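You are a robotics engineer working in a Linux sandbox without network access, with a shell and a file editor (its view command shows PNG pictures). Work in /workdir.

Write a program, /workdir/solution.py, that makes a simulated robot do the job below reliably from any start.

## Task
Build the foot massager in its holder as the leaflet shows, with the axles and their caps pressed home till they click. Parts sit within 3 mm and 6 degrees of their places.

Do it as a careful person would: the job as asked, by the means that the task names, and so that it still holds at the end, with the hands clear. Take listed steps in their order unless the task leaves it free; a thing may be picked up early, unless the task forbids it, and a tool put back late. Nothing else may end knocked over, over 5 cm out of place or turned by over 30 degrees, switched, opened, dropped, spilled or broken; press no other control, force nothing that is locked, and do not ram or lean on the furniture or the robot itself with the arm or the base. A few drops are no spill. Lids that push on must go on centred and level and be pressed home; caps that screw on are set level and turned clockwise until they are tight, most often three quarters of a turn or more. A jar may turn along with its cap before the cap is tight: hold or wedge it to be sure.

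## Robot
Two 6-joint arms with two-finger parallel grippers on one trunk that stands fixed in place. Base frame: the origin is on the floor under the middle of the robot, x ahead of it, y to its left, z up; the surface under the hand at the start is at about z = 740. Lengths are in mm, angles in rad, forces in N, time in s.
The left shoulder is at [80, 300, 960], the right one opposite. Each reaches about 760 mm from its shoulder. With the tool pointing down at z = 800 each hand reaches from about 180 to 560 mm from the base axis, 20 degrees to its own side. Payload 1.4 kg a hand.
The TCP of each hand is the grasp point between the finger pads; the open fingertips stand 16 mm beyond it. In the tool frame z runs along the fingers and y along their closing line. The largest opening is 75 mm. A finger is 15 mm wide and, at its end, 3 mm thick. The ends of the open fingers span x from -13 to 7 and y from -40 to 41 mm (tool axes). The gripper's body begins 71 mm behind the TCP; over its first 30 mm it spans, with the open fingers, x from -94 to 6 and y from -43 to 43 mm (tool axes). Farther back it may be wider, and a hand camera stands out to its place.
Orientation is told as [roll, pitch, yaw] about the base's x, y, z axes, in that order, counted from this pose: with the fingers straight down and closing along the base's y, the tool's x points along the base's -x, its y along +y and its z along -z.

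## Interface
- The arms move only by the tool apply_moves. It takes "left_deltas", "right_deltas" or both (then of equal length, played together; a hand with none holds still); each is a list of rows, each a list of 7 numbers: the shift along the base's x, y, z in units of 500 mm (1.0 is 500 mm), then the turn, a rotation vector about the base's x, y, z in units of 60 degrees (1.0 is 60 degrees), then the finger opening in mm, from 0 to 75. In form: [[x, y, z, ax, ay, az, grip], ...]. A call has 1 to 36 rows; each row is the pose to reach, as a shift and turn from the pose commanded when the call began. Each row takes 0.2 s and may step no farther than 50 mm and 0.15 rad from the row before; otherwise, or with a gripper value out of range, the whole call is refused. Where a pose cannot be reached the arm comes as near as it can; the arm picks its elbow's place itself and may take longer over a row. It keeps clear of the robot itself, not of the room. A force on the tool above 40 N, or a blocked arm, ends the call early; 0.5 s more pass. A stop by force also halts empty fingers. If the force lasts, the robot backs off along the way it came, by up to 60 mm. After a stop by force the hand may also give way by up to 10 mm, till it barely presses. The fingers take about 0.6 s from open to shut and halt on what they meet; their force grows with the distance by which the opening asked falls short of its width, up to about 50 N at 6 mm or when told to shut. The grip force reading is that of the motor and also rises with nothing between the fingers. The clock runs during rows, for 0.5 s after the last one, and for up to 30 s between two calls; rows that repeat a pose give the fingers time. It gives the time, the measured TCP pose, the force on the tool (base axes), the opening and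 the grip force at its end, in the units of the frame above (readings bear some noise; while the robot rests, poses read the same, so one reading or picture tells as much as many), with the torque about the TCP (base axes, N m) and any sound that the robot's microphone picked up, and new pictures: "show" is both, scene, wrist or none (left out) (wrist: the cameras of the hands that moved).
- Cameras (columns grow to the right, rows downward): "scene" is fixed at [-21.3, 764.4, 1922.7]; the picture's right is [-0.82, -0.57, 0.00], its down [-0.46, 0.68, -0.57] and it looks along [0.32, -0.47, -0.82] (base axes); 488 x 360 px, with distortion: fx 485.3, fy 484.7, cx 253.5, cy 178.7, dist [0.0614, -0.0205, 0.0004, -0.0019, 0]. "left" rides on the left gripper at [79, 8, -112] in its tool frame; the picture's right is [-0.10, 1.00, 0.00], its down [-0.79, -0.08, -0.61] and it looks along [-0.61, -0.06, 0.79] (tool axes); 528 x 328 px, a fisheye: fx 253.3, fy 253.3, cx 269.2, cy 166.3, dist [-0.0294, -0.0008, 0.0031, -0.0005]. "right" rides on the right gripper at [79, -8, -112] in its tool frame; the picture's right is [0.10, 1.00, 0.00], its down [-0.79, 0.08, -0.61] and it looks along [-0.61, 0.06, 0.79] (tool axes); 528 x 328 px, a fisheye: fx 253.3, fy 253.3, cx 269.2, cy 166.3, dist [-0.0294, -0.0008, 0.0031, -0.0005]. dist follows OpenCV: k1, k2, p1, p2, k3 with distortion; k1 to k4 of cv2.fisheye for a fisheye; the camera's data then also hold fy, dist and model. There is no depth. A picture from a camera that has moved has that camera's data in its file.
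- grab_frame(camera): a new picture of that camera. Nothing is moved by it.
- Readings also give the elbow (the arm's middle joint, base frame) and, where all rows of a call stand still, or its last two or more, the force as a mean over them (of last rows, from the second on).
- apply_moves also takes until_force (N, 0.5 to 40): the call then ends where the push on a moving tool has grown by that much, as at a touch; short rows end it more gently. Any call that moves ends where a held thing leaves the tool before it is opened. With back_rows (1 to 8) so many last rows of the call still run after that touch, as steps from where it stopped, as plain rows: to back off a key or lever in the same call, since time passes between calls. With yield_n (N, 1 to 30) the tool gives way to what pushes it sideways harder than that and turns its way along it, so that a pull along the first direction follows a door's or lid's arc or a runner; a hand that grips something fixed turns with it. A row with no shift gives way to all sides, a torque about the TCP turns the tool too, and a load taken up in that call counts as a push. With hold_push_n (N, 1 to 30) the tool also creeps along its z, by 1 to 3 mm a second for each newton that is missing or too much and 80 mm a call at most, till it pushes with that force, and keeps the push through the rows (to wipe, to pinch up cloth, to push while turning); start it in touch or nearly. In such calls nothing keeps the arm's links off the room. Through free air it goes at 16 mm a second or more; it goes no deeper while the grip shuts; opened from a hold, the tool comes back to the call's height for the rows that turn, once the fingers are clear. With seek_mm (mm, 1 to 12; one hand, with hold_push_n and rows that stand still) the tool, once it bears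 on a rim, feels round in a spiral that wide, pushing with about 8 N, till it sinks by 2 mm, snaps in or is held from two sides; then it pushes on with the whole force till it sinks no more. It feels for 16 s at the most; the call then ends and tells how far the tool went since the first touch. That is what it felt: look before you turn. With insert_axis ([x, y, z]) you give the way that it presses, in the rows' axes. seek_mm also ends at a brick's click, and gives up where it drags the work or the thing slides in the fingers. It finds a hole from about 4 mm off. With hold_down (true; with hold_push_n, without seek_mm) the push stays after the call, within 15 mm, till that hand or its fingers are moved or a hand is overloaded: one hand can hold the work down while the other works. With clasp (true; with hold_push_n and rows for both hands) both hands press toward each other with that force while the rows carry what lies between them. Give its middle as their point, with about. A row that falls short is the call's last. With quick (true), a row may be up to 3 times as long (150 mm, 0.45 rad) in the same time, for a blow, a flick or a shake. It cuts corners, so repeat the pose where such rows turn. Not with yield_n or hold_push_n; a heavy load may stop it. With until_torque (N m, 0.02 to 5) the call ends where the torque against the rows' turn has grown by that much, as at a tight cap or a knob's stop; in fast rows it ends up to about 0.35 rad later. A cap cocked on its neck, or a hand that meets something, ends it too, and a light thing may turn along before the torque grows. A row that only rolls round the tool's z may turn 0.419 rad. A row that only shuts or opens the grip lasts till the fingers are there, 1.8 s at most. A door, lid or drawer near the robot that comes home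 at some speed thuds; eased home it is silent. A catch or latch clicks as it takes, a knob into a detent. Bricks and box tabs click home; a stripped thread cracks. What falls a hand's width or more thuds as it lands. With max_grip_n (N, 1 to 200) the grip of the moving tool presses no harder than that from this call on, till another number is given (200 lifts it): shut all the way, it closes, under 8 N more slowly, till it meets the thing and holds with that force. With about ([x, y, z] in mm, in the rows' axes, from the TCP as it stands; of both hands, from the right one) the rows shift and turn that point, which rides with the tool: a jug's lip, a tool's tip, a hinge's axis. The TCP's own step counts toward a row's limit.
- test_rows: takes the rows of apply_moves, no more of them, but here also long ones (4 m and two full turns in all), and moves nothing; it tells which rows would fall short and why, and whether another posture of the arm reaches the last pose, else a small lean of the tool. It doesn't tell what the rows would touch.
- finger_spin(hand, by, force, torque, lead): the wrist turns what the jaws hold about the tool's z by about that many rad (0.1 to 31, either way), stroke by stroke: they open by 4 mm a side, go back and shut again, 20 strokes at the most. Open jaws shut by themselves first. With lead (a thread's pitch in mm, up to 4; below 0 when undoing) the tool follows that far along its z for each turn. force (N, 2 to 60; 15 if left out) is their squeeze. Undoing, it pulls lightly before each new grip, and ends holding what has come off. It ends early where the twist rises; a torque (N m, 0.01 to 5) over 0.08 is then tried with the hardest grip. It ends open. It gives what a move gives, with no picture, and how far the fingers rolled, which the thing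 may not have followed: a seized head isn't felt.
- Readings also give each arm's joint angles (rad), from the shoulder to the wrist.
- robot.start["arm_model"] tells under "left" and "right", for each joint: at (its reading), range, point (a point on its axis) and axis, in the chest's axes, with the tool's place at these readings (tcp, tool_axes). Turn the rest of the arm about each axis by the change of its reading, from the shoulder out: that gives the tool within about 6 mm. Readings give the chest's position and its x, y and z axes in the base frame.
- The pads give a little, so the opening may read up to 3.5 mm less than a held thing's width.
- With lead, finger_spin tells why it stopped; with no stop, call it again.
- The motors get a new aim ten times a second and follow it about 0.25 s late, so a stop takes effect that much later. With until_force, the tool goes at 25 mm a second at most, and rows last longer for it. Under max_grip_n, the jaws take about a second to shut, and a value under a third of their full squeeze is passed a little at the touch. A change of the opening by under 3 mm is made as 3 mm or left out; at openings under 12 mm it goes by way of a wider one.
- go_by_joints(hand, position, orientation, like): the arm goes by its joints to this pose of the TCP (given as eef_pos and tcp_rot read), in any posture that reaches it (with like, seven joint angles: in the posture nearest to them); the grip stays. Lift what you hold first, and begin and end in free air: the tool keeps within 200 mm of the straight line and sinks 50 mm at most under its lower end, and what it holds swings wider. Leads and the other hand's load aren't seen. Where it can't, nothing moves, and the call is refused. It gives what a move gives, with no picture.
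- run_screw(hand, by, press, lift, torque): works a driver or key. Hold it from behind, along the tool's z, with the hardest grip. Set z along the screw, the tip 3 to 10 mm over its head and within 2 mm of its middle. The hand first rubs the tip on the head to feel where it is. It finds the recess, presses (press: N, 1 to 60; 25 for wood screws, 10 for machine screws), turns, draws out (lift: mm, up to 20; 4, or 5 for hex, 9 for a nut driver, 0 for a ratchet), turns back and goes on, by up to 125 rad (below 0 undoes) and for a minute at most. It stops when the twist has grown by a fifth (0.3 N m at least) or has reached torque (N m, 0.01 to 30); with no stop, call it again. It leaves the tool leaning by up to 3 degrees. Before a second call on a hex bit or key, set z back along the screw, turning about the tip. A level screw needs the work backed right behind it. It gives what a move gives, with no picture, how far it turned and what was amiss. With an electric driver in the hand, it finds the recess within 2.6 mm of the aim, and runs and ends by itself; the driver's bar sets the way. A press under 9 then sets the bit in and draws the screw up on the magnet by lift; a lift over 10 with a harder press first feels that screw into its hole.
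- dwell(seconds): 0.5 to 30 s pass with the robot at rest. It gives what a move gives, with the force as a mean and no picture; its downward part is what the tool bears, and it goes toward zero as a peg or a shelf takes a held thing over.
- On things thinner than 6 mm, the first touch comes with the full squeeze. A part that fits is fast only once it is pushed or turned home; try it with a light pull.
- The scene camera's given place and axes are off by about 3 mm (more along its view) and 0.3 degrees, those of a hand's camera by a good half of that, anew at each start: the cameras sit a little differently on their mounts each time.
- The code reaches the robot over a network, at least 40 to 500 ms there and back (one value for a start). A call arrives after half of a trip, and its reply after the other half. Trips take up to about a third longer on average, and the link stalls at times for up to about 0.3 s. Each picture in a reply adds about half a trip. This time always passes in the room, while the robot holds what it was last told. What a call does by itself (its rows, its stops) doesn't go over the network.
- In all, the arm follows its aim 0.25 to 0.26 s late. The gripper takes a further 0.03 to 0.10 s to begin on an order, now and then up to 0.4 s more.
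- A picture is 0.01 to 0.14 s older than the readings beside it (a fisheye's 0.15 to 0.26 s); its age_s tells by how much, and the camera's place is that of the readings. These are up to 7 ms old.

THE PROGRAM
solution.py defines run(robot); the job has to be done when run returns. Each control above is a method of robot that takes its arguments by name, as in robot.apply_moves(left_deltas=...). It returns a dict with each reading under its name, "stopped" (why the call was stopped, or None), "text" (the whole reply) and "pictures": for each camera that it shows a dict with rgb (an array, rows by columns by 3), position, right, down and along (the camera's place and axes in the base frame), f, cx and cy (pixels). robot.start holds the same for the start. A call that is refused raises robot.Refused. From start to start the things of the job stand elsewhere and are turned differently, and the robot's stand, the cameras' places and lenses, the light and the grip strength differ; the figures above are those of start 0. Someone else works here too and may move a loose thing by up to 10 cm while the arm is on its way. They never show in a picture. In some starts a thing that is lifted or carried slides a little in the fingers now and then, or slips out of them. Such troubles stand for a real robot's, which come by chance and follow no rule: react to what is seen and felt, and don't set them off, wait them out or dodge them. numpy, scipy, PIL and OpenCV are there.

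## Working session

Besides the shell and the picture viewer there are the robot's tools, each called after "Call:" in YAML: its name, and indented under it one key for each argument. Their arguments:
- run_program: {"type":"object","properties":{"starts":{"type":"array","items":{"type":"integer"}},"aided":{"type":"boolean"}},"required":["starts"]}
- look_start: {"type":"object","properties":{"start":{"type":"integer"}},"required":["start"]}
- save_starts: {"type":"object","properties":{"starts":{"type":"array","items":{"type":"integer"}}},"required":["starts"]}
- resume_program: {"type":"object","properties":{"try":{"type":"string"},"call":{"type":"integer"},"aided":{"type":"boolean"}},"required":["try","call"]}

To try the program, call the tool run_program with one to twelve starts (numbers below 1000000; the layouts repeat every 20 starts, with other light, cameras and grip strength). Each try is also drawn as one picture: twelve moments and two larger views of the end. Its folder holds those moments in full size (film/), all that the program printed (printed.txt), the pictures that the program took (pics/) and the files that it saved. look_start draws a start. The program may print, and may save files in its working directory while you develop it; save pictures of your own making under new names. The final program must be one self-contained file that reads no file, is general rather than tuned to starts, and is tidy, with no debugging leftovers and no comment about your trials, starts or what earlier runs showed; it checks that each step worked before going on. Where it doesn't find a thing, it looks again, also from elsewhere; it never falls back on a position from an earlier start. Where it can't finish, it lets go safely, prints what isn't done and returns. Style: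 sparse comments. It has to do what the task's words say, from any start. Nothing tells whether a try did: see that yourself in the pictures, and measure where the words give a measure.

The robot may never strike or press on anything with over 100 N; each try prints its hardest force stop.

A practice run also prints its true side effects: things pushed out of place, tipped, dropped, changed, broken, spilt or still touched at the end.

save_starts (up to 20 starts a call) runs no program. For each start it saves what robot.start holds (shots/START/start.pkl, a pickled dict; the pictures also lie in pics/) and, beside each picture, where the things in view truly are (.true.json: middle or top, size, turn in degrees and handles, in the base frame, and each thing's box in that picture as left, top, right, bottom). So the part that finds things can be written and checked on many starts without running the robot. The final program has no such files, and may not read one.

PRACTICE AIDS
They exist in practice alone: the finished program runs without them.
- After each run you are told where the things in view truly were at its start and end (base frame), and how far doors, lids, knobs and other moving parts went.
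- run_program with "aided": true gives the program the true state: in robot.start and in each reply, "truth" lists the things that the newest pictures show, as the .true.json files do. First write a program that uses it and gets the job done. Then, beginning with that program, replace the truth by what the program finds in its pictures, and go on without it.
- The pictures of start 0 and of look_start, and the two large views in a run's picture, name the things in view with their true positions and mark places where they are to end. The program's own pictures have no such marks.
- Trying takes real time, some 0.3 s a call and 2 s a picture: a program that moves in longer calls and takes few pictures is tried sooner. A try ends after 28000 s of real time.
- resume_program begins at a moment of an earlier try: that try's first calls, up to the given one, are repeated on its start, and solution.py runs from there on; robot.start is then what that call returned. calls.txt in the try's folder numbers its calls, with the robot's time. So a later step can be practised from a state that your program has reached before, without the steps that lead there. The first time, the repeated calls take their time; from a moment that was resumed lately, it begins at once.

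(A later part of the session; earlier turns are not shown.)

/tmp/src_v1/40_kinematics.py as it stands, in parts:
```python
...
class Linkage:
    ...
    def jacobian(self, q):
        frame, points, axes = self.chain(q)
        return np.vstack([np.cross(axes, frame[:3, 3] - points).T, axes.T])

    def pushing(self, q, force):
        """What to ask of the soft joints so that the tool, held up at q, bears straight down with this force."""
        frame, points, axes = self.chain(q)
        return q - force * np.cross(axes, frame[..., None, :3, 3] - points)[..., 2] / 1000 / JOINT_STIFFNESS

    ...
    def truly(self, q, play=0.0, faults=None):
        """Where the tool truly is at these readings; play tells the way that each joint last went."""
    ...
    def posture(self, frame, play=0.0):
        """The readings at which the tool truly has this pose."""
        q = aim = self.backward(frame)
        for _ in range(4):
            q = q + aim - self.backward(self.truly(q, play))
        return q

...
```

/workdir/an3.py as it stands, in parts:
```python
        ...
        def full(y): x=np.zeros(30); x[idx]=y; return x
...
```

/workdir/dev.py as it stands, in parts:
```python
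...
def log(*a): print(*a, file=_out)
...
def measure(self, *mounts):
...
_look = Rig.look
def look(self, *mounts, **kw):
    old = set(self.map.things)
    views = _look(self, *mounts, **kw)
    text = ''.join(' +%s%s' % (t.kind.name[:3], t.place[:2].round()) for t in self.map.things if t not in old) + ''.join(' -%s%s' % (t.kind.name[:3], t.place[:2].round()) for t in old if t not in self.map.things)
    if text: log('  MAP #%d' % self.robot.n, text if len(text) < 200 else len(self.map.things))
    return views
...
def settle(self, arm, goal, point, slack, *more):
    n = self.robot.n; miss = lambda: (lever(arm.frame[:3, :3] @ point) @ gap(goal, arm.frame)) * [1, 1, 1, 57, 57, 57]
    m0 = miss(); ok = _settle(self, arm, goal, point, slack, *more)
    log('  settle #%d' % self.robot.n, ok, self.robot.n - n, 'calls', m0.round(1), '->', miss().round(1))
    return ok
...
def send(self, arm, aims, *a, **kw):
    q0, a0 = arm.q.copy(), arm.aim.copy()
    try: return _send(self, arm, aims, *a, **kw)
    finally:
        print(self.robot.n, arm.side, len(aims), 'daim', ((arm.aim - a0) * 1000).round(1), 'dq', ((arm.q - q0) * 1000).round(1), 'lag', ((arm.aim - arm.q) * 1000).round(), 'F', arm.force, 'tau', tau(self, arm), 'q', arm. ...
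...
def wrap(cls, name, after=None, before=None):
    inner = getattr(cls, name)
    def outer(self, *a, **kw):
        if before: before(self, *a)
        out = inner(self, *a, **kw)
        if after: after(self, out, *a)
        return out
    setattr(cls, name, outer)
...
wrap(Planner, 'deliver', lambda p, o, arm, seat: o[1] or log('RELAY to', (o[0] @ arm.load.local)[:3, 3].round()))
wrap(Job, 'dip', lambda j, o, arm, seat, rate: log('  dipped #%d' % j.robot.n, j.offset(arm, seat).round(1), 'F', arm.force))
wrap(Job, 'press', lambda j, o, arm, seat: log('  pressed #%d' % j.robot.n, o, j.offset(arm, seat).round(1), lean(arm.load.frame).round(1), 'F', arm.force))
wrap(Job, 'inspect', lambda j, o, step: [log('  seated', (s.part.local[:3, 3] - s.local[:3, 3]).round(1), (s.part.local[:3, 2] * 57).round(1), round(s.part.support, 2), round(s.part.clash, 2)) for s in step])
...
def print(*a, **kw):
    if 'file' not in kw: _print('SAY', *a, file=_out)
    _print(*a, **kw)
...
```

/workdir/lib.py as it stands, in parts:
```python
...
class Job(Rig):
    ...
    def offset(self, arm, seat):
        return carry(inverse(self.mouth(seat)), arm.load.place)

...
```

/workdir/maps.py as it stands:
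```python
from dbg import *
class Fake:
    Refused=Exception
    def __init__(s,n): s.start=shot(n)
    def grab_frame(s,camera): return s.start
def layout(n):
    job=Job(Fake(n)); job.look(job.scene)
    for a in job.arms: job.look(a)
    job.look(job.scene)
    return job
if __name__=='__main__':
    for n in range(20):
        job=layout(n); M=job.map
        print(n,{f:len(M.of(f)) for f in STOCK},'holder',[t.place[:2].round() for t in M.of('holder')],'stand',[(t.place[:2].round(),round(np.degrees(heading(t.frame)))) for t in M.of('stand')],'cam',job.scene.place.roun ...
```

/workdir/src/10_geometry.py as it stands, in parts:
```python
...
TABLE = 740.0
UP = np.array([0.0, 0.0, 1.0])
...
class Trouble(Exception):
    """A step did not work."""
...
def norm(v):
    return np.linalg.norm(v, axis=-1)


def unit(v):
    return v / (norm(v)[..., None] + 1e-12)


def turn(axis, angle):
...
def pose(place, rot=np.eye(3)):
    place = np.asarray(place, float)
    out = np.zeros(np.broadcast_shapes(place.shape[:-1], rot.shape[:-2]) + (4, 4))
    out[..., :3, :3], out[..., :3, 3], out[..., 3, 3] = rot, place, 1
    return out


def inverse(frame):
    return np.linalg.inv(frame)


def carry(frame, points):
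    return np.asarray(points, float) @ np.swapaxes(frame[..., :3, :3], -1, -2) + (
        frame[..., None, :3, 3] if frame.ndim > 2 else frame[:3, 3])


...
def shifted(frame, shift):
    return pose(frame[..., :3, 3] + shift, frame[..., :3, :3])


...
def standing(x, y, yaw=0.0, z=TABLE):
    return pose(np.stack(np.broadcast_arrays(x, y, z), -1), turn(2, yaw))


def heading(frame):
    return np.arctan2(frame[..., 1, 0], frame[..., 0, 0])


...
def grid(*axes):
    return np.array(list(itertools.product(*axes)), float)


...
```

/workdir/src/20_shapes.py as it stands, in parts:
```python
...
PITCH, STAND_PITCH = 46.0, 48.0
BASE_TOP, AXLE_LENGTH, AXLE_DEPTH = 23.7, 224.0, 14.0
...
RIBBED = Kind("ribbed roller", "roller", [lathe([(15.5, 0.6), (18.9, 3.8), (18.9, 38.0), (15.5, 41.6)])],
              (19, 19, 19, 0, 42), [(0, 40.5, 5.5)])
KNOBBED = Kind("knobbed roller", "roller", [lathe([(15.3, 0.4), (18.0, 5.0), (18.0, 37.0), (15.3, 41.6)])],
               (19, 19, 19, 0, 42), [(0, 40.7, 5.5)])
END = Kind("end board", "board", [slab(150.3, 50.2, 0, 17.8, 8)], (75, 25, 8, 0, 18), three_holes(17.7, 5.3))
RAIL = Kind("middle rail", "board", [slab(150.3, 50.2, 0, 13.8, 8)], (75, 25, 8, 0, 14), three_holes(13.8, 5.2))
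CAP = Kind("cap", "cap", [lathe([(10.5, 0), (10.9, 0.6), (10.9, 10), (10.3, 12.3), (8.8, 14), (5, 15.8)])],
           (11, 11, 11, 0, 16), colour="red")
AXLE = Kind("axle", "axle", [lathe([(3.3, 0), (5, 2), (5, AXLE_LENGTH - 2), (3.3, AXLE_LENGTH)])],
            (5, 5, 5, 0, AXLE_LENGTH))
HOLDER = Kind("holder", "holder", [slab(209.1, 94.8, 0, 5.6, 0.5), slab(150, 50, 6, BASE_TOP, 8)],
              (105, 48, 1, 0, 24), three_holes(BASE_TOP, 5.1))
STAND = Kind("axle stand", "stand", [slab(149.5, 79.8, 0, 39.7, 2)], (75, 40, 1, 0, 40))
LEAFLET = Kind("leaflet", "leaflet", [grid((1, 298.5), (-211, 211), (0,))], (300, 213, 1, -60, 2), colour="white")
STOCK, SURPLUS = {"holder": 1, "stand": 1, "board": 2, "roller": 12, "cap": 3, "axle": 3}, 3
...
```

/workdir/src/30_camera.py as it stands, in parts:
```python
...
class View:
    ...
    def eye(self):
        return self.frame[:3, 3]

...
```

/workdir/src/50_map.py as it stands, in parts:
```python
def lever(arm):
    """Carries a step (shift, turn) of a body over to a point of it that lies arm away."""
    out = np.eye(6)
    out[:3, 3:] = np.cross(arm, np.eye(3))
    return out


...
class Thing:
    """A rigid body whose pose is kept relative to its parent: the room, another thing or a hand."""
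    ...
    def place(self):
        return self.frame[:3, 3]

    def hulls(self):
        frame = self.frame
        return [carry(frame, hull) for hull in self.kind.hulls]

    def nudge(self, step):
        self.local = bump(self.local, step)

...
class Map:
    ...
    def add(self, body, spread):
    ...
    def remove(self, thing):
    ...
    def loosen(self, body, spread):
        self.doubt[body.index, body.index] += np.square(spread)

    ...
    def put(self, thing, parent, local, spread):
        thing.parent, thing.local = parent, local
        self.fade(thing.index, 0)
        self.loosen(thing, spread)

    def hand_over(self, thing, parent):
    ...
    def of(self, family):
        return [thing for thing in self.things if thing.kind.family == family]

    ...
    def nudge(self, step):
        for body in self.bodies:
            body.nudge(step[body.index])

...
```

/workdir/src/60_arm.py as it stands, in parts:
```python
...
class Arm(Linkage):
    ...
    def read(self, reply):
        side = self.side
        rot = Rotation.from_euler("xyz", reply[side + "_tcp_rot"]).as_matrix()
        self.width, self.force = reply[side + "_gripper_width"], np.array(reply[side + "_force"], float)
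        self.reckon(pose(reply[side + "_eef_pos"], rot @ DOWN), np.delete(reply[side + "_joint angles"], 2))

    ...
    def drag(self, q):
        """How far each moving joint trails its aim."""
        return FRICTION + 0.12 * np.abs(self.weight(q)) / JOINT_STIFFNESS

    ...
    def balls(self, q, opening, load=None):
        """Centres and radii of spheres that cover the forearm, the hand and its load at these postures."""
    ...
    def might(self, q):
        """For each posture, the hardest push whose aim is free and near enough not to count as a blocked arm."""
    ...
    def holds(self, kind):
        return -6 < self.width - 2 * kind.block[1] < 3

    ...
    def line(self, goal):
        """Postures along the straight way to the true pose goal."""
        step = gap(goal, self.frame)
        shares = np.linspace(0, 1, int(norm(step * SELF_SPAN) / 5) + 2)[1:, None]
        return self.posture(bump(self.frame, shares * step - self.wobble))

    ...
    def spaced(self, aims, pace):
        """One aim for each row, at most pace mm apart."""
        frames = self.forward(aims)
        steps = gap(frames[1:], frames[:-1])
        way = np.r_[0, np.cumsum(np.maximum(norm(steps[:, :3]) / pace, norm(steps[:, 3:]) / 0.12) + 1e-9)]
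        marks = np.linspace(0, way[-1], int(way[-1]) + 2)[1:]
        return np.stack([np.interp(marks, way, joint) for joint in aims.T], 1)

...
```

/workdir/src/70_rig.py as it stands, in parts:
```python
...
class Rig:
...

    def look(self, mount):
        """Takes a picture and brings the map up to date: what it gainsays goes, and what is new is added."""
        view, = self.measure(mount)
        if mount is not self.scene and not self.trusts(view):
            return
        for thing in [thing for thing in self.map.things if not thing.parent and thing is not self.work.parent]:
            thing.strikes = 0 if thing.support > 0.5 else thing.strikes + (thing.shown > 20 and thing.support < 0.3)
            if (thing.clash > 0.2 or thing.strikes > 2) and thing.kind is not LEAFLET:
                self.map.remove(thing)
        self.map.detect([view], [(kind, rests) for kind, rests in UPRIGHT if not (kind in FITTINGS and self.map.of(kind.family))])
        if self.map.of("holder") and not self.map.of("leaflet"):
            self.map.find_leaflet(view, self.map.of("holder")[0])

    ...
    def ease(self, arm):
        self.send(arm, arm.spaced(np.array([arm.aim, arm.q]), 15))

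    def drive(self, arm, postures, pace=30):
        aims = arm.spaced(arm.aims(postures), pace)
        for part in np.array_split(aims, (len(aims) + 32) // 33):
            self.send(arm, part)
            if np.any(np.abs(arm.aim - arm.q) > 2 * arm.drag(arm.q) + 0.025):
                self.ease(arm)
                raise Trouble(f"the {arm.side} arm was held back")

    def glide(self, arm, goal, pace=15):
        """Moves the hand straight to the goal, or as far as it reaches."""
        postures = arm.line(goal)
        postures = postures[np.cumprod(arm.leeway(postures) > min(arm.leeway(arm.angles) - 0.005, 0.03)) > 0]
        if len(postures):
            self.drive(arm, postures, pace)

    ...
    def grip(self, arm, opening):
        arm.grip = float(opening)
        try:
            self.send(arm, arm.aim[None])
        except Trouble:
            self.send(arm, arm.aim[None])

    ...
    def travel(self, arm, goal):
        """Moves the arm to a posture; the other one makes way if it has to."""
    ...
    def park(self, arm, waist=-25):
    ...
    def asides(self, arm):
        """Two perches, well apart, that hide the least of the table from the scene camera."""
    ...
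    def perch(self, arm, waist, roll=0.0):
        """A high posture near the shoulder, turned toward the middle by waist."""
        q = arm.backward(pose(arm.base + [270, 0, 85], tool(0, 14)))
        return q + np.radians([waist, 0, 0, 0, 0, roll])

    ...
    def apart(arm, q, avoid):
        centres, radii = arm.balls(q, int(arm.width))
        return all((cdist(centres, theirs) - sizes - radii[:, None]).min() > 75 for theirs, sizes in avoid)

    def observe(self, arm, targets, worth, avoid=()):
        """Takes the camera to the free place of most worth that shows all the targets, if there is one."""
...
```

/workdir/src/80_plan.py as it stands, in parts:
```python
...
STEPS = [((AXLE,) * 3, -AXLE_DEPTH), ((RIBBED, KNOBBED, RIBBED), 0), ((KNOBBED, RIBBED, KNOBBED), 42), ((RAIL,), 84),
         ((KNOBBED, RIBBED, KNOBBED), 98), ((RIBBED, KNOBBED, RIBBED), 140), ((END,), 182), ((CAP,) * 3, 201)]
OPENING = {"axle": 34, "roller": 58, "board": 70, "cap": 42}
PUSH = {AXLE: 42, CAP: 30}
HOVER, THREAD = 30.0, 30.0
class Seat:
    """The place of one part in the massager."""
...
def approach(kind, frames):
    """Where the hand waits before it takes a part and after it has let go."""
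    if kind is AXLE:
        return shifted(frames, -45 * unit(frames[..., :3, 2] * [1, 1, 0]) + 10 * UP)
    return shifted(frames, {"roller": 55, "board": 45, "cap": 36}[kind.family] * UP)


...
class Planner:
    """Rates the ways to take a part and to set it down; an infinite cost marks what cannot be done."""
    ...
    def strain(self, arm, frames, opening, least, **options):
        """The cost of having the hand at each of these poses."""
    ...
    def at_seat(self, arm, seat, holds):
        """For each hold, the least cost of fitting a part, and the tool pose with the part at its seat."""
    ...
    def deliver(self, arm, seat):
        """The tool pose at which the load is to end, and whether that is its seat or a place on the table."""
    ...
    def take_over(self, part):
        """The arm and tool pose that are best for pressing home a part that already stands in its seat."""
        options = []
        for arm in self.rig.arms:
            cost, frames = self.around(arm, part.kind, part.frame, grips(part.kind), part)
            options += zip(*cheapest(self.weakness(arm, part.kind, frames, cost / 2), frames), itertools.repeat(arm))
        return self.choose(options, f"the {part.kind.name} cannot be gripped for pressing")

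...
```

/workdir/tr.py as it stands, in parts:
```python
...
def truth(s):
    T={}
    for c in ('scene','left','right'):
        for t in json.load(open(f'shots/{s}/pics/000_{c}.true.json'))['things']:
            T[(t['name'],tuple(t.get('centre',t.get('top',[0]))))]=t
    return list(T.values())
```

```bash
cd /workdir && grep -h -E "pressed" -B1 runs/018_start*/log.txt | grep -E "dipped|pressed" | awk '{$1=$1};1' | cut -c1-90 | head -50; grep -h dipped runs/018_start*/log.txt | sed 's/[][]/ /g' | awk '{printf "%s ", $5}'; cat exp7.py | head -40
```

```text
pressed #59 True [ 0.5 0.4 -13.5] 0.6 F [ 0. -0.5 -0.8]
pressed #101 True [ -1.1 -0.4 -13.6] 0.6 F [ 0.5 0.6 -0.6]
pressed #131 True [ -3.9 0.5 -14.3] 1.0 F [0. 0. 0.4]
dipped #596 [-0.4 0.5 -3. ] F [-1.3 1.3 2.3]
pressed #606 False [ 2.3 12.5 -11.3] 3.6 F [ 1.6 -0.8 2.4]
pressed #48 True [ 4.6 0.7 -14.5] 1.5 F [ 0.4 -2.1 -1.1]
pressed #75 True [ -1.9 -0. -13.3] 1.2 F [ 0.3 1.3 -0.4]
pressed #104 True [ -4.9 -0.1 -14.1] 1.8 F [ 1.1 2.1 -1.1]
dipped #564 [ 0.3 -0.1 -7.6] F [-1.2 -1.7 -0.2]
pressed #574 False [ -1. -0.1 -11.5] 1.1 F [0.6 0.6 3.3]
dipped #588 [ 0.1 0.2 -6.1] F [-2.6 -1.9 -0.1]
pressed #598 False [ 0. 1.3 -11.2] 2.1 F [1. 1.2 3.8]
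dipped #628 [ 1.4 1.2 -3.5] F [-1.1 -0.2 1.7]
pressed #638 False [ -1.4 3.3 -11.2] 2.0 F [ 0.2 -1.9 2. ]
pressed #48 True [ -4.1 0.7 -13.2] 1.4 F [-0.7 0.3 -0.9]
pressed #80 True [ -1.9 0.8 -13.2] 1.3 F [ 0. 0.8 -0.2]
pressed #49 True [ -1.7 1.3 -15.2] 0.8 F [ 1.7 0.4 -1.3]
pressed #76 True [ -4.5 0.7 -14.3] 0.9 F [ 1.1 1.7 -2. ]
pressed #104 True [ -1.5 1.8 -13.7] 0.8 F [ 0.6 -1.4 0.2]
-4. -2.5 -3.7 -14.6 -17.8 -17.1 -16.1 -15.9 -15.1 -15.2 -15.9 -15.2 -19. -14.9 -15.2 -14.8 -16. -3. -0. -2.8 -5.2 -1.6 -2.3 -14.3 -17.1 -16.4 -16.6 -14.9 -15.9 -16.3 -16.6 -18.7 -15.3 -14.6 -16.6 -14.3 -16.4 -7.6 -6.1 -3.5 -4.6 -1.8 -3.1 -2.5 -2.2 -2.3 -2.2 -1.5 -1.7 -3.1 -2.6 -4.1 -2.3 -3.7 -14.8 -15.5 -17.9 -15.1 -16. -14.6 -15.8 -3.8 -3.4 -2.6 -0.4 1.3 4.5 5.1 14.9 def tell(job, what):
    log(what, [(t['name'][:8], t['centre'], t['size'], t.get('tilt'), t.get('foot_top_z')) for t in job.robot.truth if 'cap' in t['name'] or 'axle' in t['name']], len(job.robot.truth))
def press(job, arm, seat):
    start = arm.q.copy(); out = []
    for force in (3, 4, 6, 8, 10, 12, 15, 18, 22, 26, 10):
        job.send(arm, arm.spaced(np.array([arm.aim, arm.pushing(start, force)]), 10), rest=2)
        out.append('%d:%.1f/%.0f%s' % (force, job.offset(arm, seat)[2], arm.force[2], job.robot.last.get('heard', '')))
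    job.send(arm, arm.spaced(np.array([arm.aim, (arm.q + start) / 2]), 15))
    log('P', ' '.join(out), job.offset(arm, seat), lean(arm.load.frame))
    job.view(arm); tell(job, 'T')
    return True
Job.press = press
def run(robot):
    import traceback
    job = restore(STATE, Spy(robot))
    try:
        for seat in job.steps[-1][::-1]:
            arm = job.fetch(seat)
            goal, fits = job.plan.deliver(arm, seat)
            job.fit(arm, seat, goal)
        top = carry(job.holder.frame, (BASE_TOP + 210) * UP)
        arm = job.arms[1]
        job.park(job.arms[0])
        def worth(eyes): return -np.abs(norm(eyes - top) - 150) / 50 - np.abs(eyes[:, 2] - top[2]) / 15 - np.abs(eyes[:, 1] - top[1]) / 100
        job.observe(arm, top + grid((0,), (-50, 50), (0,)), worth)
        for seat in job.steps[-1]: job.map.loosen(seat.part, [1, 1, 3, .05, .05, 0])
        job.measure(arm); tell(job, 'end')
        for seat in job.steps[-1]: log(seat.part.local[:3, 3] - seat.local[:3, 3])
    except Exception as e:
        log(traceback.format_exc()); print('FAILED', e)
```

```bash
cd /workdir && cat > src/90_job.py <<'EOF'
ROUGH = np.array([2.5, 2.5, 2.5, 0.04, 0.04, 0.04])
FINE = np.array([0.8, 0.8, 3.0, 0.02, 0.02, 0.04])
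SEATED = np.array([0.7, 0.7, 1.5, 0.01, 0.01, 0.005])
SLIDE = np.array([1.5, 0.2, 1.5, 0.01, 0.04, 0.01])
PLAY = np.array([0.4, 0.4, 0.05, 0.003, 0.003, 0.004])


class Job(Rig):
    def __init__(self, robot):
        super().__init__(robot)
        self.plan = Planner(self)
        self.steps = [[Seat(kind, k - len(kinds) // 2, height) for k, kind in enumerate(kinds)]
                      for kinds, height in STEPS]

    @property
    def clicked(self):
        return "snap" in self.sounds or "click" in self.sounds

    def survey(self):
        for arm in self.arms:
            self.drive(arm, np.linspace(arm.angles, self.perch(arm, np.degrees(arm.angles[0])), 10))
        self.overview(0)
        for arm in self.arms:
            for waist, roll in ((30, 0), (25, 70), (-15, -70), (-30, 0)):
                self.drive(arm, np.linspace(arm.angles, self.perch(arm, waist, roll), 10), 40)
                self.look(arm)
        self.overview(1)
        self.scour(lambda: all(len(self.map.of(family)) >= count for family, count in STOCK.items()))
        if not self.map.of("holder"):
            raise Trouble("the holder is not to be seen")
        self.work.parent = self.map.of("holder")[0]
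        self.map.add(self.work, PLAY)

    def overview(self, which):
        for arm in self.arms:
            self.park(arm, self.asides(arm)[which])
        self.look(self.scene)

    def scour(self, found):
        """Looks over the table, from above and then patch by patch, until found() holds."""
        for which in (0, 1):
            if not found():
                self.overview(which)
        for y, x in grid((-110, 110, -330, 330, -550, 550), (280, 540)):
            if found():
                return
            target, arm = np.array([x, y, TABLE]), self.arms[int(y < 0)]

            def worth(eyes):
                return 3 * unit(eyes - target)[:, 2] - np.abs(norm(eyes - target) - 330) / 100

            self.park(self.other(arm))
            if self.observe(arm, target[None], worth):
                self.look(arm)

    def loose(self, kind):
        return [part for part in self.map.things if part.kind is kind and part.parent not in (self.work, *self.arms)]

    def make_way(self, arm, postures):
        other = self.other(arm)
        if not self.apart(other, other.angles, [arm.balls(q, 75) for q in postures]):
            self.park(other)

    def go(self, arm, frame, *later):
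        postures = arm.posture(np.array([frame, *later]))
        self.make_way(arm, postures)
        self.travel(arm, postures[0])

    def sight(self, arm, part, kind):
        self.map.loosen(part, [1, 1, 0, 0, 0, 0.02])
        self.look(arm)
        if part not in self.map.things or part.clash > 0.2 or part.kind is not kind:
            raise Trouble(f"the {kind.name} is not where it was")

    def take(self, arm, part, goal):
        kind, local = part.kind, inverse(part.frame) @ goal
        arm.grip = OPENING[kind.family]
        self.go(arm, approach(kind, goal), goal)
        self.sight(arm, part, kind)
        if np.isinf(self.plan.strain(arm, (part.frame @ local)[None], arm.grip, 0, skip=[part])[0]):
            raise Trouble(f"something is in the way of the {kind.name}")
        self.glide(arm, part.frame @ local)
        self.sight(arm, part, kind)
        self.settle(arm, part.frame @ local, np.zeros(3), ROUGH)
        self.grip(arm, 0)
        if not arm.holds(kind):
            self.grip(arm, OPENING[kind.family])
            self.glide(arm, approach(kind, arm.frame))
            raise Trouble(f"the {kind.name} is not between the fingers")
        self.map.hand_over(part, arm)
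        arm.load = part
        self.map.loosen(part, np.r_[0.7, 2, 0.7, np.array([0.03, 0.02, 0.03]) * (kind is not CAP)])
        self.measure(arm)

    def fetch(self, seat):
        self.look(self.scene)
        self.scour(lambda: self.loose(seat.kind))
        arm, part, goal = self.plan.fetch(self.loose(seat.kind), seat)
        self.take(arm, part, goal)
        self.lift(arm, 52)
        return arm

    def lift(self, arm, height):
        lifted = shifted(arm.frame, height * UP)
        for _ in range(3):
            if lifted[2, 3] - arm.frame[2, 3] > 6:
                self.glide(arm, lifted, 10)

    def check(self, arm, eyes):
        """Finds the load anew in the fingers, where it may have slid."""
        part = arm.load
        for scale in (1, 3):
            if not arm.holds(part.kind):
                break
            self.map.loosen(part, scale * SLIDE * np.repeat([1, part.kind is not CAP or scale > 1], 3))
            self.measure(*eyes)
            if part.support > 0.6:
                break
        if not arm.holds(part.kind):
            raise Trouble(f"the {part.kind.name} has slipped out")

    def release(self, arm, parent, local, spread):
        part, arm.load = arm.load, None
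        self.map.put(part, parent, local, spread)
        self.grip(arm, min(2 * part.kind.block[1] + 16, 75))
        self.glide(arm, approach(part.kind, arm.frame))

    def leave(self, arm, goal):
        part = arm.load
        spot = goal @ part.local
        self.go(arm, shifted(goal, 45 * UP), goal)
        self.check(arm, [arm])
        self.glide(arm, shifted(spot, 6 * UP) @ inverse(part.local))
        self.settle(arm, shifted(spot, -1 * UP) @ inverse(part.local), np.zeros(3), ROUGH)
        self.release(arm, None, standing(*part.place[:2], heading(part.frame)), [3, 3, 0.15, 0.002, 0.002, 0.05])
        self.look(arm)

    def mouth(self, seat):
        """Where the underside of the part first meets what it fits on or in."""
        frame = self.work.frame @ seat.local @ pose(seat.entry * UP)
        if seat.kind is not AXLE:
            axles = [other.part for other in self.steps[0] if other.slot == seat.slot or seat.kind.family == "board"]
            tops = np.array([carry(axle.frame, AXLE_LENGTH * UP) for axle in axles])
            frame[:3, 3] = tops.mean(0)
            if len(tops) > 1:
                frame[:3, :3] = turn(2, np.arctan2(*(tops[2] - tops[0])[1::-1]))
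        return frame

    def aligned(self, arm, seat, rise):
        """The tool pose that holds the load on the axis of its seat, this far above the mouth."""
        mouth = self.mouth(seat)
        yaw = heading(inverse(mouth) @ arm.load.frame)
        if seat.kind.family == "board":
            yaw = np.pi * round(yaw / np.pi)
        return mouth @ standing(0, 0, yaw, rise) @ inverse(arm.load.local)

    def depth(self, arm, seat):
        return -carry(inverse(self.mouth(seat)), arm.load.place)[2]

    def watch(self, arm, target, postures):
        """Brings the other camera to where it sees the target from the side."""
        other = self.other(arm)
        sight = unit((target - (arm.truly(postures[0]) @ arm.camera)[:3, 3]) * [1, 1, 0])

        def worth(eyes):
            way = unit(target - eyes)
            return -np.abs(norm(target - eyes) - 190) / 100 - 2 * np.abs(way @ sight) - 2 * np.abs(way[:, 2] + 0.4)

        if self.observe(other, target + grid((0,), (0,), (-30, 40)), worth, [arm.balls(q, 50) for q in postures]):
            return [arm, other]
        self.make_way(arm, postures)
        return [arm]

    def swing(self, arm, seat, rise):
        """The posture from which the shoulder alone, which keeps to its arc, lowers the load into the mouth."""
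        q = arm.posture(self.aligned(arm, seat, 0))
        rate = (lever(arm.load.place - arm.frame[:3, 3]) @ arm.jacobian(q))[:, 1]
        return q + np.eye(6)[1] * rise / rate[2], rate

    def dip(self, arm, seat, rate, depth):
        aim = arm.q.copy()
        aim[1] += arm.drag(arm.q)[1] + (self.depth(arm, seat) - depth) / rate[2]
        self.send(arm, arm.spaced(np.array([arm.aim, aim]), 4))

    def line_up(self, arm, seat, eyes, scatter):
        """Holds the load just over the mouth; tells how the shoulder moves it from there."""
        self.map.loosen(self.work, PLAY)
        self.check(arm, eyes)
        self.drive(arm, np.linspace(arm.angles, self.swing(arm, seat, 11)[0], 8)[1:], 8)
        self.ease(arm)
        aside = np.r_[self.draw.normal(size=2), 0] * scatter
        for _ in range(4):
            self.measure(*eyes)
            q, rate = self.swing(arm, seat, 7)
            if self.settle(arm, shifted(arm.truly(q), aside), arm.load.local[:3, 3], FINE, rate) < 3:
                break
        return rate

    def thread(self, arm, seat, eyes, rate):
        """Rollers and boards slide home by themselves once they are well on the axles."""
        self.dip(arm, seat, rate, 15)
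        if self.depth(arm, seat) > 7:
            self.glide(arm, self.aligned(arm, seat, -min(THREAD, seat.entry)), 5)
            seat.part, seat.done = arm.load, True

    def plant(self, arm, seat, eyes, rate):
        """An axle that has gone in but has not clicked stays in: pulling it would lift the base board."""
        self.dip(arm, seat, rate, 7)
        seat.done = self.press(arm, seat)
        if seat.done or self.depth(arm, seat) > 6:
            seat.part = arm.load

    def cap(self, arm, seat, eyes, rate):
        """A cap is let go on the axle's tip, where it rights itself, before it is pressed."""
        self.dip(arm, seat, rate, 5.5)
        self.measure(*eyes)
        if self.depth(arm, seat) > 3.5:
            self.grip(arm, 32)
            self.grip(arm, 0)
            if arm.holds(CAP) and self.press(arm, seat):
                seat.part, seat.done = arm.load, True

    def press(self, arm, seat):
        """Pushes the load straight down, harder and harder, till it clicks."""
        start, most = arm.q.copy(), min(arm.might(arm.q[None])[0], PUSH[seat.kind])
        with contextlib.suppress(Trouble):
            for force in np.linspace(8, most, int((most - 8) / 3.5) + 2):
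                self.send(arm, arm.spaced(np.array([arm.aim, arm.pushing(start, force)]), 10), rest=2)
                if self.clicked or arm.force[2] > 33 or force > 16 and self.depth(arm, seat) < 7:
                    break
        self.send(arm, arm.spaced(np.array([arm.aim, (arm.q + start) / 2]), 15))
        return self.clicked

    def fit(self, arm, seat, goal):
        postures = arm.posture(shifted(goal, (seat.entry + np.array([HOVER, -min(THREAD, seat.entry)]))[:, None] * UP))
        postures = np.vstack([postures, arm.pushing(postures[1], PUSH.get(seat.kind, 0) * np.array([[0.5], [1]]))])
        self.make_way(arm, postures[:1])
        self.travel(arm, postures[0])
        eyes = self.watch(arm, self.mouth(seat)[:3, 3], postures)
        enter = {AXLE: self.plant, CAP: self.cap}.get(seat.kind, self.thread)
        for attempt in range(6):
            self.sounds = ""
            enter(arm, seat, eyes, self.line_up(arm, seat, eyes, min(attempt, 3) * 0.4))
            if seat.part:
                return self.release(arm, self.work, seat.local, SEATED)
            self.glide(arm, self.aligned(arm, seat, 12), 8)
        raise Trouble(f"{seat} does not go on")

    def press_again(self, seat):
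        goal, arm = self.plan.take_over(seat.part)
        self.make_way(arm, arm.pushing(arm.posture(goal), PUSH[seat.kind] * np.array([[0.5], [1]])))
        self.sounds = ""
        self.map.loosen(seat.part, [0, 0, 3, 0, 0, 0])
        self.take(arm, seat.part, goal)
        try:
            seat.done = self.press(arm, seat)
        finally:
            self.release(arm, self.work, seat.local, SEATED)

    def recover(self):
        for arm in self.arms:
            if arm.load and not arm.holds(arm.load.kind):
                self.map.remove(arm.load)
                arm.load = None
            with contextlib.suppress(Trouble):
                if arm.frame[2, 3] < TABLE + 290:
                    self.lift(arm, 40)

    def mount(self, seat):
        for attempt in range(10):
            if seat.done:
                return
            self.plan.whim = 0.7 * max(attempt - 1, 0)
            try:
                if seat.part:
                    self.press_again(seat)
                    continue
                arm = next((arm for arm in self.arms if arm.load), None) or self.fetch(seat)
                goal, fits = self.plan.deliver(arm, seat)
                if fits:
                    self.fit(arm, seat, goal)
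                else:
                    self.leave(arm, goal)
            except Trouble as trouble:
                print(f"Trying again: {trouble}.")
                self.recover()
        if not seat.done:
            raise Trouble(f"{seat} could not be fitted")

    def inspect(self, step):
        """Looks at the parts of a step from the front."""
        middle = carry(self.work.frame, (BASE_TOP + max(step[0].height, 0) + step[0].kind.height / 2) * UP)
        front = self.work.frame[:3, 1] * -np.sign(self.work.frame[0, 1])
        targets = middle + grid((0,), (-65, 65), (-20, 30))

        def worth(eyes):
            way = unit(eyes - middle)
            return -np.abs(norm(eyes - middle) - 220) / 100 + 3 * way @ front - 2 * np.abs(way[:, 2] - 0.3)

        arm = self.arms[int(middle[1] < 0)]
        self.park(self.other(arm))
        if self.observe(arm, targets, worth):
            self.measure(arm)

    def build(self):
        if not self.work.parent:
            self.survey()
        for step in self.steps:
            if not all(seat.done for seat in step):
                for seat in step[::-1]:
                    self.mount(seat)
                self.inspect(step)
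        for arm in self.arms:
            self.park(arm)
EOF
python3 - <<'EOF'
import re
s=open('/workdir/dev.py').read()
s=s.replace("""def look(self, *mounts, **kw):
    old = set(self.map.things)
    views = _look(self, *mounts, **kw)""","""def look(self, mount):
    old = set(self.map.things)
    views = _look(self, mount)""")
s=s.replace("wrap(Job, 'dip', lambda j, o, arm, seat, rate: log('  dipped #%d' % j.robot.n, j.offset(arm, seat).round(1), 'F', arm.force))","Job.offset = lambda j, arm, seat: carry(inverse(j.mouth(seat)), arm.load.place)\nwrap(Job, 'dip', lambda j, o, arm, seat, *a: log('  dipped #%d' % j.robot.n, j.offset(arm, seat).round(1), 'F', arm.force))\nwrap(Planner, 'take_over', lambda p, o, part: log('TAKEOVER', o[1].side, o[0][:3, 2]))")
s=s.replace("log('  pressed #%d' % j.robot.n, o,","log('  pressed #%d' % j.robot.n, o, arm.might(arm.q[None]),")
open('/workdir/dev.py','w').write(s)
EOF
grep -n "slope\|\.parent" src/50_map.py | head -40
```

```text
25:        self.kind, self.local, self.parent = kind, local, parent
31:        return self.parent.frame @ self.local if self.parent else self.local
44:    def slope(self, size):
46:        if self.parent:
47:            base = self.parent.frame
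48:            rows = np.kron(np.eye(2), base[:3, :3]) @ rows + lever(self.place - base[:3, 3]) @ self.parent.slope(size)
69:        children = [other for other in self.things if other.parent is thing]
90:        thing.parent, thing.local = parent, local
96:        before = thing.slope(size)
97:        thing.parent, thing.local = parent, inverse(parent.frame) @ frame if parent else frame
98:        after = thing.slope(size)
111:        return body.slope(size) - lever(body.frame[:3, 3] - other.frame[:3, 3]) @ other.slope(size)
134:        frame, held = thing.frame, thing.parent is view.mount
156:        rows = self.relative(mount, holders[0]) if holders else mount.slope(len(self.doubt))
161:        things = [thing for thing in view.things if thing.parent not in self.arms and thing.kind not in (LEAFLET, AXLE)]
184:        """The offsets of the thing's edges in the view from where they are expected, and their slopes."""
187:        slopes, offsets, count = [], [], 0
191:            slope = np.c_[pull, np.cross(points - thing.place, pull)]
192:            reach = min(2.5 * np.sqrt(np.einsum("ni,ij,nj->n", slope, vague, slope).mean()) + slack, 14)
194:            slopes.append(np.c_[slope, np.eye(2)[int(look == "hole")] + 0 * pixels][found])
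197:        return (rows, np.vstack(slopes), np.concatenate(offsets), count) if count else None
221:                for view, thing, rows, slope, offset, _ in traces:
224:                    weight = 4 / (1 + ((offset - slope[:, :6] @ (rows @ step)) / scale) ** 2) ** 2
225:                    a, b = slope.T * weight @ slope, slope.T * weight @ offset
240:        for view, thing, rows, slope, offset, count in traces:
241:            close = np.sum(np.abs(offset - slope[:, :6] @ (rows @ step)) < 1.3)
259:        if thing.parent is not view.mount:
270:        if thing.kind.family in SHADES and not thing.parent and bare < 0.15 and unit(view.eye - thing.place)[2] > 0.6:
308:                           for other in self.things if other.parent not in self.arms)
317:            self.fit(views, [thing for thing in self.things if thing in added or thing.parent in added])
```

```bash
cd /workdir && python3 - <<'EOF'
s=open('src/90_job.py').read()
s=s.replace("""        if self.depth(arm, seat) > 7:
            self.glide(arm, self.aligned(arm, seat, -min(THREAD, seat.entry)), 5)
            seat.part, seat.done = arm.load, True
""","""        if self.depth(arm, seat) > 7:
            seat.part, seat.done = arm.load, True
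            with contextlib.suppress(Trouble):
                self.glide(arm, self.aligned(arm, seat, -min(THREAD, seat.entry)), 5)
""")
s=s.replace("""                    break
        self.send(arm, arm.spaced(np.array([arm.aim, (arm.q + start) / 2]), 15))
        return self.clicked""","""                    break
        with contextlib.suppress(Trouble):
            self.send(arm, arm.spaced(np.array([arm.aim, (arm.q + start) / 2]), 15))
        return self.clicked""")
s=s.replace("""        try:
            seat.done = self.press(arm, seat)
        finally:
            self.release(arm, self.work, seat.local, SEATED)
""","""        seat.done = self.press(arm, seat)
        self.release(arm, self.work, seat.local, SEATED)
""")
s=s.replace("""            with contextlib.suppress(Trouble):
                if arm.frame[2, 3] < TABLE + 290:
                    self.lift(arm, 40)
""","""            with contextlib.suppress(Trouble):
                if not arm.load and arm.grip == 0:
                    self.grip(arm, min(arm.width + 16, 75))
                if arm.frame[2, 3] < TABLE + 290:
                    self.lift(arm, 40)
""")
open('src/90_job.py','w').write(s)
EOF
cat > dry.py <<'EOF'
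from maps import *
import sys
def complete(job,n):
    """adds what the start pictures did not show, from the truth lists"""
    pass
def dry(n):
    job=layout(n); M=job.map
    job.work.parent=M.of('holder')[0]; M.add(job.work,PLAY)
    for a in job.arms:
        a.q=job.perch(a,-25); a.nudge(np.zeros(len(a.index)))
    out=[]
    for step in job.steps:
        for seat in step[::-1]:
            text=''
            for k in range(4):
                try:
                    parts=job.loose(seat.kind)
                    if not parts: text+='?'; break
                    arm,part,goal=job.plan.fetch(parts,seat)
                    hold=inverse(goal)@part.frame
                    part.parent,part.local,arm.load=arm,hold,part
                    end,fits=job.plan.deliver(arm,seat)
                    text+=arm.side[0]
                    arm.load=None
                    if fits:
                        c=job.plan.at_seat(arm,seat,inverse(hold)[None])[0][0]
                        text+='%d'%c
                        if seat.kind in PUSH: text+='(%d)'%arm.might(arm.posture(end[None]))[0]
                        part.parent,part.local=job.work,seat.local; seat.part=part; break
                    part.parent,part.local=None,end@hold
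                except Trouble as e:
                    text+='!'+str([p.place[:2].round().tolist() for p in parts]); break
            out.append(text)
        out.append('|')
    print(n,' '.join(out),flush=True)
for n in map(int,sys.argv[1:]): dry(n)
EOF
(time OMP_NUM_THREADS=1 python3 dry.py 0 1 2 3 4 5 6 7 8 9 > /tmp/dry_a.txt 2>&1) 2>&1 | grep real & (OMP_NUM_THREADS=1 python3 dry.py 10 11 12 13 14 15 16 17 18 19 > /tmp/dry_b.txt 2>&1); wait; cat /tmp/dry_a.txt /tmp/dry_b.txt
```

```text
real	1m59.127s
0 l0(42) l0(42) l0(42) | l0 r0 l0 | l0 l0 r0 | r0 | l0 l0 l0 | l0 ? l0 | l0 | l1(30) r1(30) r1(30) |
1 l0(42) l0(42) r1(38) | l0 l0 l0 | l0 l0 r0 | l0 | l0 l0 r0 | l0 ? l0 | l0 | l1(30) r1(30) l1(30) |
2 l0(42) l0(42) r0(42) | r0 r0 r0 | l0 r0 r0 | l0 | l0 l0 l0 | r0 l0 r0 | ![[227.0, 382.0]] | r0(30) rl0(34) ? |
3 r0(42) r0(42) r0(42) | l0 r0 r0 | l0 r0 r0 | ll0 | r0 r0 ? | l0 ? r0 | l0 | r1(32) r1(30) r1(30) |
4 r0(42) r0(42) r0(42) | l0 l0 r0 | l0 r0 r0 | r0 | r0 l0 r0 | l0 l0 r0 | r0 | l1(30) r1(32) r2(42) |
5 l0(42) l0(42) l0(42) | l0 l0 r0 | l0 l0 r0 | r0 | l0 l0 l0 | l0 r0 r0 | l0 | l1(32) l1(30) ? |
6 r0(42) r0(42) r0(42) | r0 r0 r0 | r0 r0 r0 | ![[629.0, -287.0]] | r0 r0 r0 | r0 r0 r0 | ![[402.0, 56.0]] | r0(30) r0(30) r0(34) |
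7 r4(26) r3(28) r2(32) | l0 l0 r0 | l0 l0 r0 | ![[390.0, 37.0]] | l0 l0 r0 | l0 r0 r0 | ![[604.0, 430.0]] | l0(30) l0(30) r0(30) |
8 l0(42) l0(40) l0(42) | l0 l0 r0 | l0 l0 l0 | l0 | l0 l0 l0 | l0 ![[206.0, 205.0]] r0 | l0 | l1(30) l1(30) r1(32) |
9 l0(42) r0(42) r0(42) | l0 l0 l0 | l0 l0 l0 | r0 | l0 l0 ![[502.0, -10.0], [188.0, -285.0]] | l0 ![[502.0, -10.0], [188.0, -285.0]] ![[547.0, -223.0]] | lr0 | l1(30) r1(30) r1(30) |
10 r0(42) r0(40) r0(42) | r0 r0 r0 | r0 r0 r0 | r0 | l0 r0 r0 | l0 r0 r0 | r0 | r1(30) r1(30) r1(30) |
11 l0(42) l0(42) l0(42) | l0 l0 l0 | l0 l0 r0 | l0 | l0 l0 r0 | l0 ![[722.0, -138.0]] r0 | l0 | l1(30) l1(30) l1(30) |
12 r1(36) r1(36) r0(40) | l0 r0 r0 | l0 r0 r0 | ![[404.0, -89.0]] | l0 r0 r0 | l0 r0 lr0 | ? | r0(30) r0(30) r0(32) |
13 ? ? ? | r0 r0 r0 | r0 r0 r0 | r1 | r0 r0 r0 | r0 r0 lr0 | r1 | r1(30) r1(30) r1(30) |
14 l0(42) l0(42) r0(42) | r0 r0 l0 | l0 l0 l0 | r0 | l0 r0 r0 | r0 l0 l0 | l0 | l1(32) r1(30) r1(30) |
15 l0(42) l0(42) r0(42) | l0 l0 l0 | l0 l0 l0 | l0 | r0 r0 r0 | l0 ![[189.0, -150.0]] ? | ![[217.0, 311.0]] | l0(30) r0(30) l0(32) |
16 l0(42) r0(40) r0(42) | l0 r0 r0 | l0 l0 l0 | l0 | r0 l0 r0 | l0 r0 l0 | r0 | l1(30) l1(30) r1(30) |
17 l0(42) l1(38) r1(36) | l0 l0 r0 | l0 l0 l0 | r0 | r0 l0 r0 | l0 ? l0 | r0 | l1(30) l1(30) l1(30) |
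18 r0(42) r0(42) r0(42) | r0 l0 r0 | r0 l0 r0 | l0 | r0 l0 r0 | l0 r0 r0 | r1 | r1(30) r1(30) r2(42) |
19 r0(42) r0(42) r0(42) | l0 r0 r0 | l0 r0 r0 | r1 | r0 r0 r0 | l0 ? r0 | r0 | r1(30) r1(30) r1(30) |
```

```bash
cd /workdir && cat tr.py; python3 - <<'EOF'
from tr import truth
import collections
for s in (2,7,9):
    T=truth(s)
    print(s,len(T))
    for t in (T.values() if isinstance(T,dict) else T): print('  ',{k:v for k,v in t.items() if k in('name','centre','yaw','turn','yaw_deg','size')})
    break
for s in range(20):
    T=truth(s); T=list(T.values()) if isinstance(T,dict) else T
    print(s,dict(collections.Counter(t['name'][:6] for t in T)))
EOF
```

```text
import json,glob
def truth(s):
    T={}
    for c in ('scene','left','right'):
        for t in json.load(open(f'shots/{s}/pics/000_{c}.true.json'))['things']:
            T[(t['name'],tuple(t.get('centre',t.get('top',[0]))))]=t
    return list(T.values())
2 16
   {'name': 'ribbed roller', 'centre': [277.0, 190.0, 761.0], 'size': [38.0, 36.0, 42.0], 'yaw': 111.0}
   {'name': 'knobbed roller', 'centre': [214.0, -158.0, 761.0], 'size': [38.0, 36.0, 42.0], 'yaw': -95.0}
   {'name': 'ribbed roller', 'centre': [509.0, -26.0, 761.0], 'size': [38.0, 36.0, 42.0], 'yaw': -156.0}
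   {'name': 'knobbed roller', 'centre': [317.0, -273.0, 761.0], 'size': [38.0, 36.0, 42.0], 'yaw': -161.0}
   {'name': 'ribbed roller', 'centre': [323.0, 265.0, 761.0], 'size': [38.0, 36.0, 42.0], 'yaw': -100.0}
   {'name': 'knobbed roller', 'centre': [291.0, -122.0, 761.0], 'size': [38.0, 36.0, 42.0], 'yaw': -23.0}
   {'name': 'middle rail', 'centre': [242.0, -3.0, 747.0], 'size': [150.0, 50.0, 14.0], 'yaw': -91.0}
   {'name': 'knobbed roller', 'centre': [393.0, -406.0, 761.0], 'size': [38.0, 36.0, 42.0], 'yaw': -62.0}
   {'name': 'ribbed roller', 'centre': [498.0, 39.0, 761.0], 'size': [38.0, 36.0, 42.0], 'yaw': -167.0}
   {'name': 'knobbed roller', 'centre': [480.0, -89.0, 761.0], 'size': [38.0, 36.0, 42.0], 'yaw': -10.0}
   {'name': 'ribbed roller', 'centre': [278.0, -350.0, 761.0], 'size': [38.0, 36.0, 42.0], 'yaw': -133.0}
   {'name': 'knobbed roller', 'centre': [353.0, 404.0, 761.0], 'size': [38.0, 36.0, 42.0], 'yaw': 93.0}
   {'name': 'ribbed roller', 'centre': [355.0, 207.0, 761.0], 'size': [38.0, 36.0, 42.0], 'yaw': -2.0}
   {'name': 'end board', 'centre': [230.0, 378.0, 749.0], 'size': [150.0, 50.0, 18.0], 'yaw': -90.0}
   {'name': 'wooden axle', 'centre': [462.0, -192.0, 860.0], 'size': [10.0, 10.0, 224.0], 'yaw': -85.0}
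   {'name': 'wooden axle', 'centre': [466.0, -240.0, 860.0], 'size': [10.0, 10.0, 224.0], 'yaw': -85.0}
0 {'ribbed': 6, 'knobbe': 6, 'middle': 1, 'end bo': 1, 'wooden': 2}
1 {'ribbed': 6, 'knobbe': 6, 'middle': 1, 'end bo': 1, 'wooden': 2}
2 {'ribbed': 6, 'knobbe': 6, 'middle': 1, 'end bo': 1, 'wooden': 2}
3 {'ribbed': 6, 'knobbe': 6, 'middle': 1, 'end bo': 1, 'wooden': 2}
4 {'ribbed': 6, 'knobbe': 6, 'middle': 1, 'end bo': 1, 'wooden': 2}
5 {'ribbed': 6, 'knobbe': 6, 'middle': 1, 'end bo': 1, 'wooden': 2}
6 {'ribbed': 6, 'knobbe': 6, 'middle': 1, 'end bo': 1, 'wooden': 2}
7 {'ribbed': 6, 'knobbe': 6, 'middle': 1, 'end bo': 1, 'wooden': 2}
8 {'ribbed': 6, 'knobbe': 6, 'middle': 1, 'end bo': 1, 'wooden': 2}
9 {'ribbed': 6, 'knobbe': 6, 'middle': 1, 'end bo': 1, 'wooden': 2}
10 {'ribbed': 6, 'knobbe': 6, 'middle': 1, 'end bo': 1, 'wooden': 2}
11 {'ribbed': 6, 'knobbe': 6, 'middle': 1, 'end bo': 1, 'wooden': 2}
12 {'ribbed': 6, 'knobbe': 6, 'middle': 1, 'end bo': 1, 'wooden': 2}
13 {'ribbed': 6, 'knobbe': 6, 'middle': 1, 'end bo': 1, 'wooden': 2}
14 {'ribbed': 6, 'knobbe': 6, 'middle': 1, 'end bo': 1, 'wooden': 2}
15 {'ribbed': 6, 'knobbe': 6, 'middle': 1, 'end bo': 1, 'wooden': 2}
16 {'ribbed': 6, 'knobbe': 6, 'middle': 1, 'end bo': 1, 'wooden': 2}
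17 {'ribbed': 6, 'knobbe': 6, 'middle': 1, 'end bo': 1, 'wooden': 2}
18 {'ribbed': 6, 'knobbe': 6, 'middle': 1, 'end bo': 1, 'wooden': 2}
19 {'ribbed': 6, 'knobbe': 6, 'middle': 1, 'end bo': 1, 'wooden': 2}
```

```bash
cd /workdir && cat > dry.py <<'EOF'
from maps import *
import sys,os
def exact(n):
    f='/tmp/layout%d.pkl'%n
    if not os.path.exists(f):
        M=layout(n).map
        keep=[(t.kind.name,t.frame) for t in M.things if t.kind in (HOLDER,STAND,CAP,LEAFLET)]
        T=truth(n)
        ax=[np.array(t['centre']) for t in T if 'axle' in t['name']]
        if not M.of('stand'):
            d=ax[1]-ax[0]; keep.append((STAND.name,standing(*ax[1][:2],np.arctan2(d[1],d[0]))))
        keep+=[(t['name'],standing(*t['centre'][:2],np.radians(t['yaw']))) for t in T if 'axle' not in t['name']]
        pickle.dump(keep,open(f,'wb'))
    job=Job(Fake(n)); M=job.map
    K={k.name:k for k in (RIBBED,KNOBBED,END,RAIL,CAP,HOLDER,STAND,LEAFLET)}
    for name,frame in pickle.load(open(f,'rb')):
        t=M.add(Thing(K[name],frame),np.ones(6))
        if t.kind is STAND:
            for k in (-1,0,1): M.add(Thing(AXLE,pose([k*STAND_PITCH,0,8]),t),np.ones(6))
    job.work.parent=M.of('holder')[0]; M.add(job.work,PLAY)
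    for a in job.arms:
        a.q=job.perch(a,-25); a.nudge(np.zeros(len(a.index)))
    return job
def draw(job,title=''):
    im=np.full((330,660,3),255,np.uint8)
    P=lambda p: np.rint(np.c_[330-p[:,1]/2,400-p[:,0]/2]).astype(np.int32)
    cv2.fillPoly(im,[P(np.array([[0,-440],[160,-440],[160,440],[0,440]]))],(200,200,200))
    for x in range(200,800,100): cv2.line(im,*map(tuple,P(np.array([[x,-700],[x,700]])).tolist()),(230,230,230))
    for y in range(-600,700,100): cv2.line(im,*map(tuple,P(np.array([[150,y],[800,y]])).tolist()),(230,230,230) if y else (180,180,180))
    col={RIBBED:(0,180,220),KNOBBED:(0,60,120),END:(0,180,220),RAIL:(0,60,120),CAP:(0,0,255),HOLDER:(0,160,0),STAND:(200,0,200),LEAFLET:(255,200,200),AXLE:(0,0,0)}
    for t in sorted(job.map.things,key=lambda t:-t.kind.block[0]):
        cv2.fillPoly(im,[cv2.convexHull(P(t.hulls()[0]))],col[t.kind])
    cv2.putText(im,title,(5,25),0,.8,(0,0,0),2)
    return im
def dry(n):
    job=exact(n); M=job.map
    out=[]
    for step in job.steps:
        for seat in step[::-1]:
            text=''
            for k in range(4):
                try:
                    parts=job.loose(seat.kind)
                    if not parts: text+='?'; break
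                    arm,part,goal=job.plan.fetch(parts,seat)
                    hold=inverse(goal)@part.frame
                    part.parent,part.local,arm.load=arm,hold,part
                    end,fits=job.plan.deliver(arm,seat)
                    text+=arm.side[0]
                    arm.load=None
                    if fits:
                        c=job.plan.at_seat(arm,seat,inverse(hold)[None])[0][0]
                        text+='%d'%c
                        if seat.kind in PUSH: text+='(%d)'%arm.might(arm.posture(end[None]))[0]
                        part.parent,part.local=job.work,seat.local; seat.part=part; break
                    part.parent,part.local=None,end@hold
                except Trouble as e:
                    text+='!'+str([p.place[:2].round().tolist() for p in parts]); break
            out.append(text)
        out.append('|')
    print(n,' '.join(out),flush=True)
if __name__=='__main__':
    for n in map(int,sys.argv[1:]): dry(n)
EOF
(OMP_NUM_THREADS=1 python3 dry.py 0 1 2 3 4 5 6 7 8 9 > /tmp/dry_a.txt 2>&1) & (OMP_NUM_THREADS=1 python3 dry.py 10 11 12 13 14 15 16 17 18 19 > /tmp/dry_b.txt 2>&1); wait; cat /tmp/dry_a.txt /tmp/dry_b.txt | grep '!'
python3 - <<'EOF'
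from dry import *
ims=[draw(exact(n),str(n)) for n in range(20)]
cv2.imwrite('v/lay.png',cv2.resize(np.vstack([np.hstack(ims[k:k+4]) for k in range(0,20,4)]),None,fx=.72,fy=.72,interpolation=cv2.INTER_AREA))
EOF
```

```text
0 l0(42) l0(42) l0(42) | l0 r0 l0 | l0 l0 r0 | r0 | l0 l0 l0 | l0 ![[502.0, 104.0]] l0 | l0 | l1(30) l1(30) r1(30) |
6 r0(42) r0(42) r0(42) | r0 r0 r0 | r0 r0 r0 | ![[627.0, -288.0]] | r0 r0 r0 | r0 r0 r0 | ![[401.0, 53.0]] | r0(30) r0(30) r0(34) |
7 r4(26) r3(28) r2(32) | l0 l0 r0 | l0 l0 r0 | ![[386.0, 34.0]] | l0 l0 r0 | l0 r0 r0 | ![[598.0, 427.0]] | l0(30) l0(30) r0(30) |
8 l0(40) l0(42) r1(38) | l0 l0 r0 | l0 l0 l0 | l0 | l0 l0 l0 | l0 ![[206.0, 210.0]] r0 | l0 | l1(30) l1(30) r1(30) |
9 l0(42) r0(42) r0(42) | l0 l0 l0 | l0 l0 l0 | r0 | l0 l0 ![[191.0, -286.0], [505.0, -13.0]] | l0 ![[191.0, -286.0], [505.0, -13.0]] r0 | lr0 | l1(30) r1(30) r1(30) |
10 r0(42) r0(42) r0(42) | l0 r0 r0 | l0 r0 r0 | r0 | l0 r0 r0 | l0 r0 ![[581.0, -113.0]] | r0 | r1(30) r1(30) r1(34) |
11 l0(42) l0(42) l0(42) | l0 l0 l0 | l0 l0 r0 | l0 | l0 l0 r0 | l0 ![[715.0, -137.0]] l0 | l0 | l1(30) l1(30) l1(30) |
12 r1(36) r1(40) r0(40) | l0 r0 r0 | l0 r0 r0 | ![[405.0, -90.0]] | l0 r0 r0 | l0 r0 lr0 | ![[321.0, 89.0]] | r0(30) r0(30) r0(30) |
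15 l0(42) l0(42) r0(42) | l0 l0 l0 | l0 l0 r0 | l0 | l0 l0 r0 | r0 ![[191.0, -149.0]] l0 | ![[221.0, 310.0]] | l0(30) r0(30) l0(30) |
```

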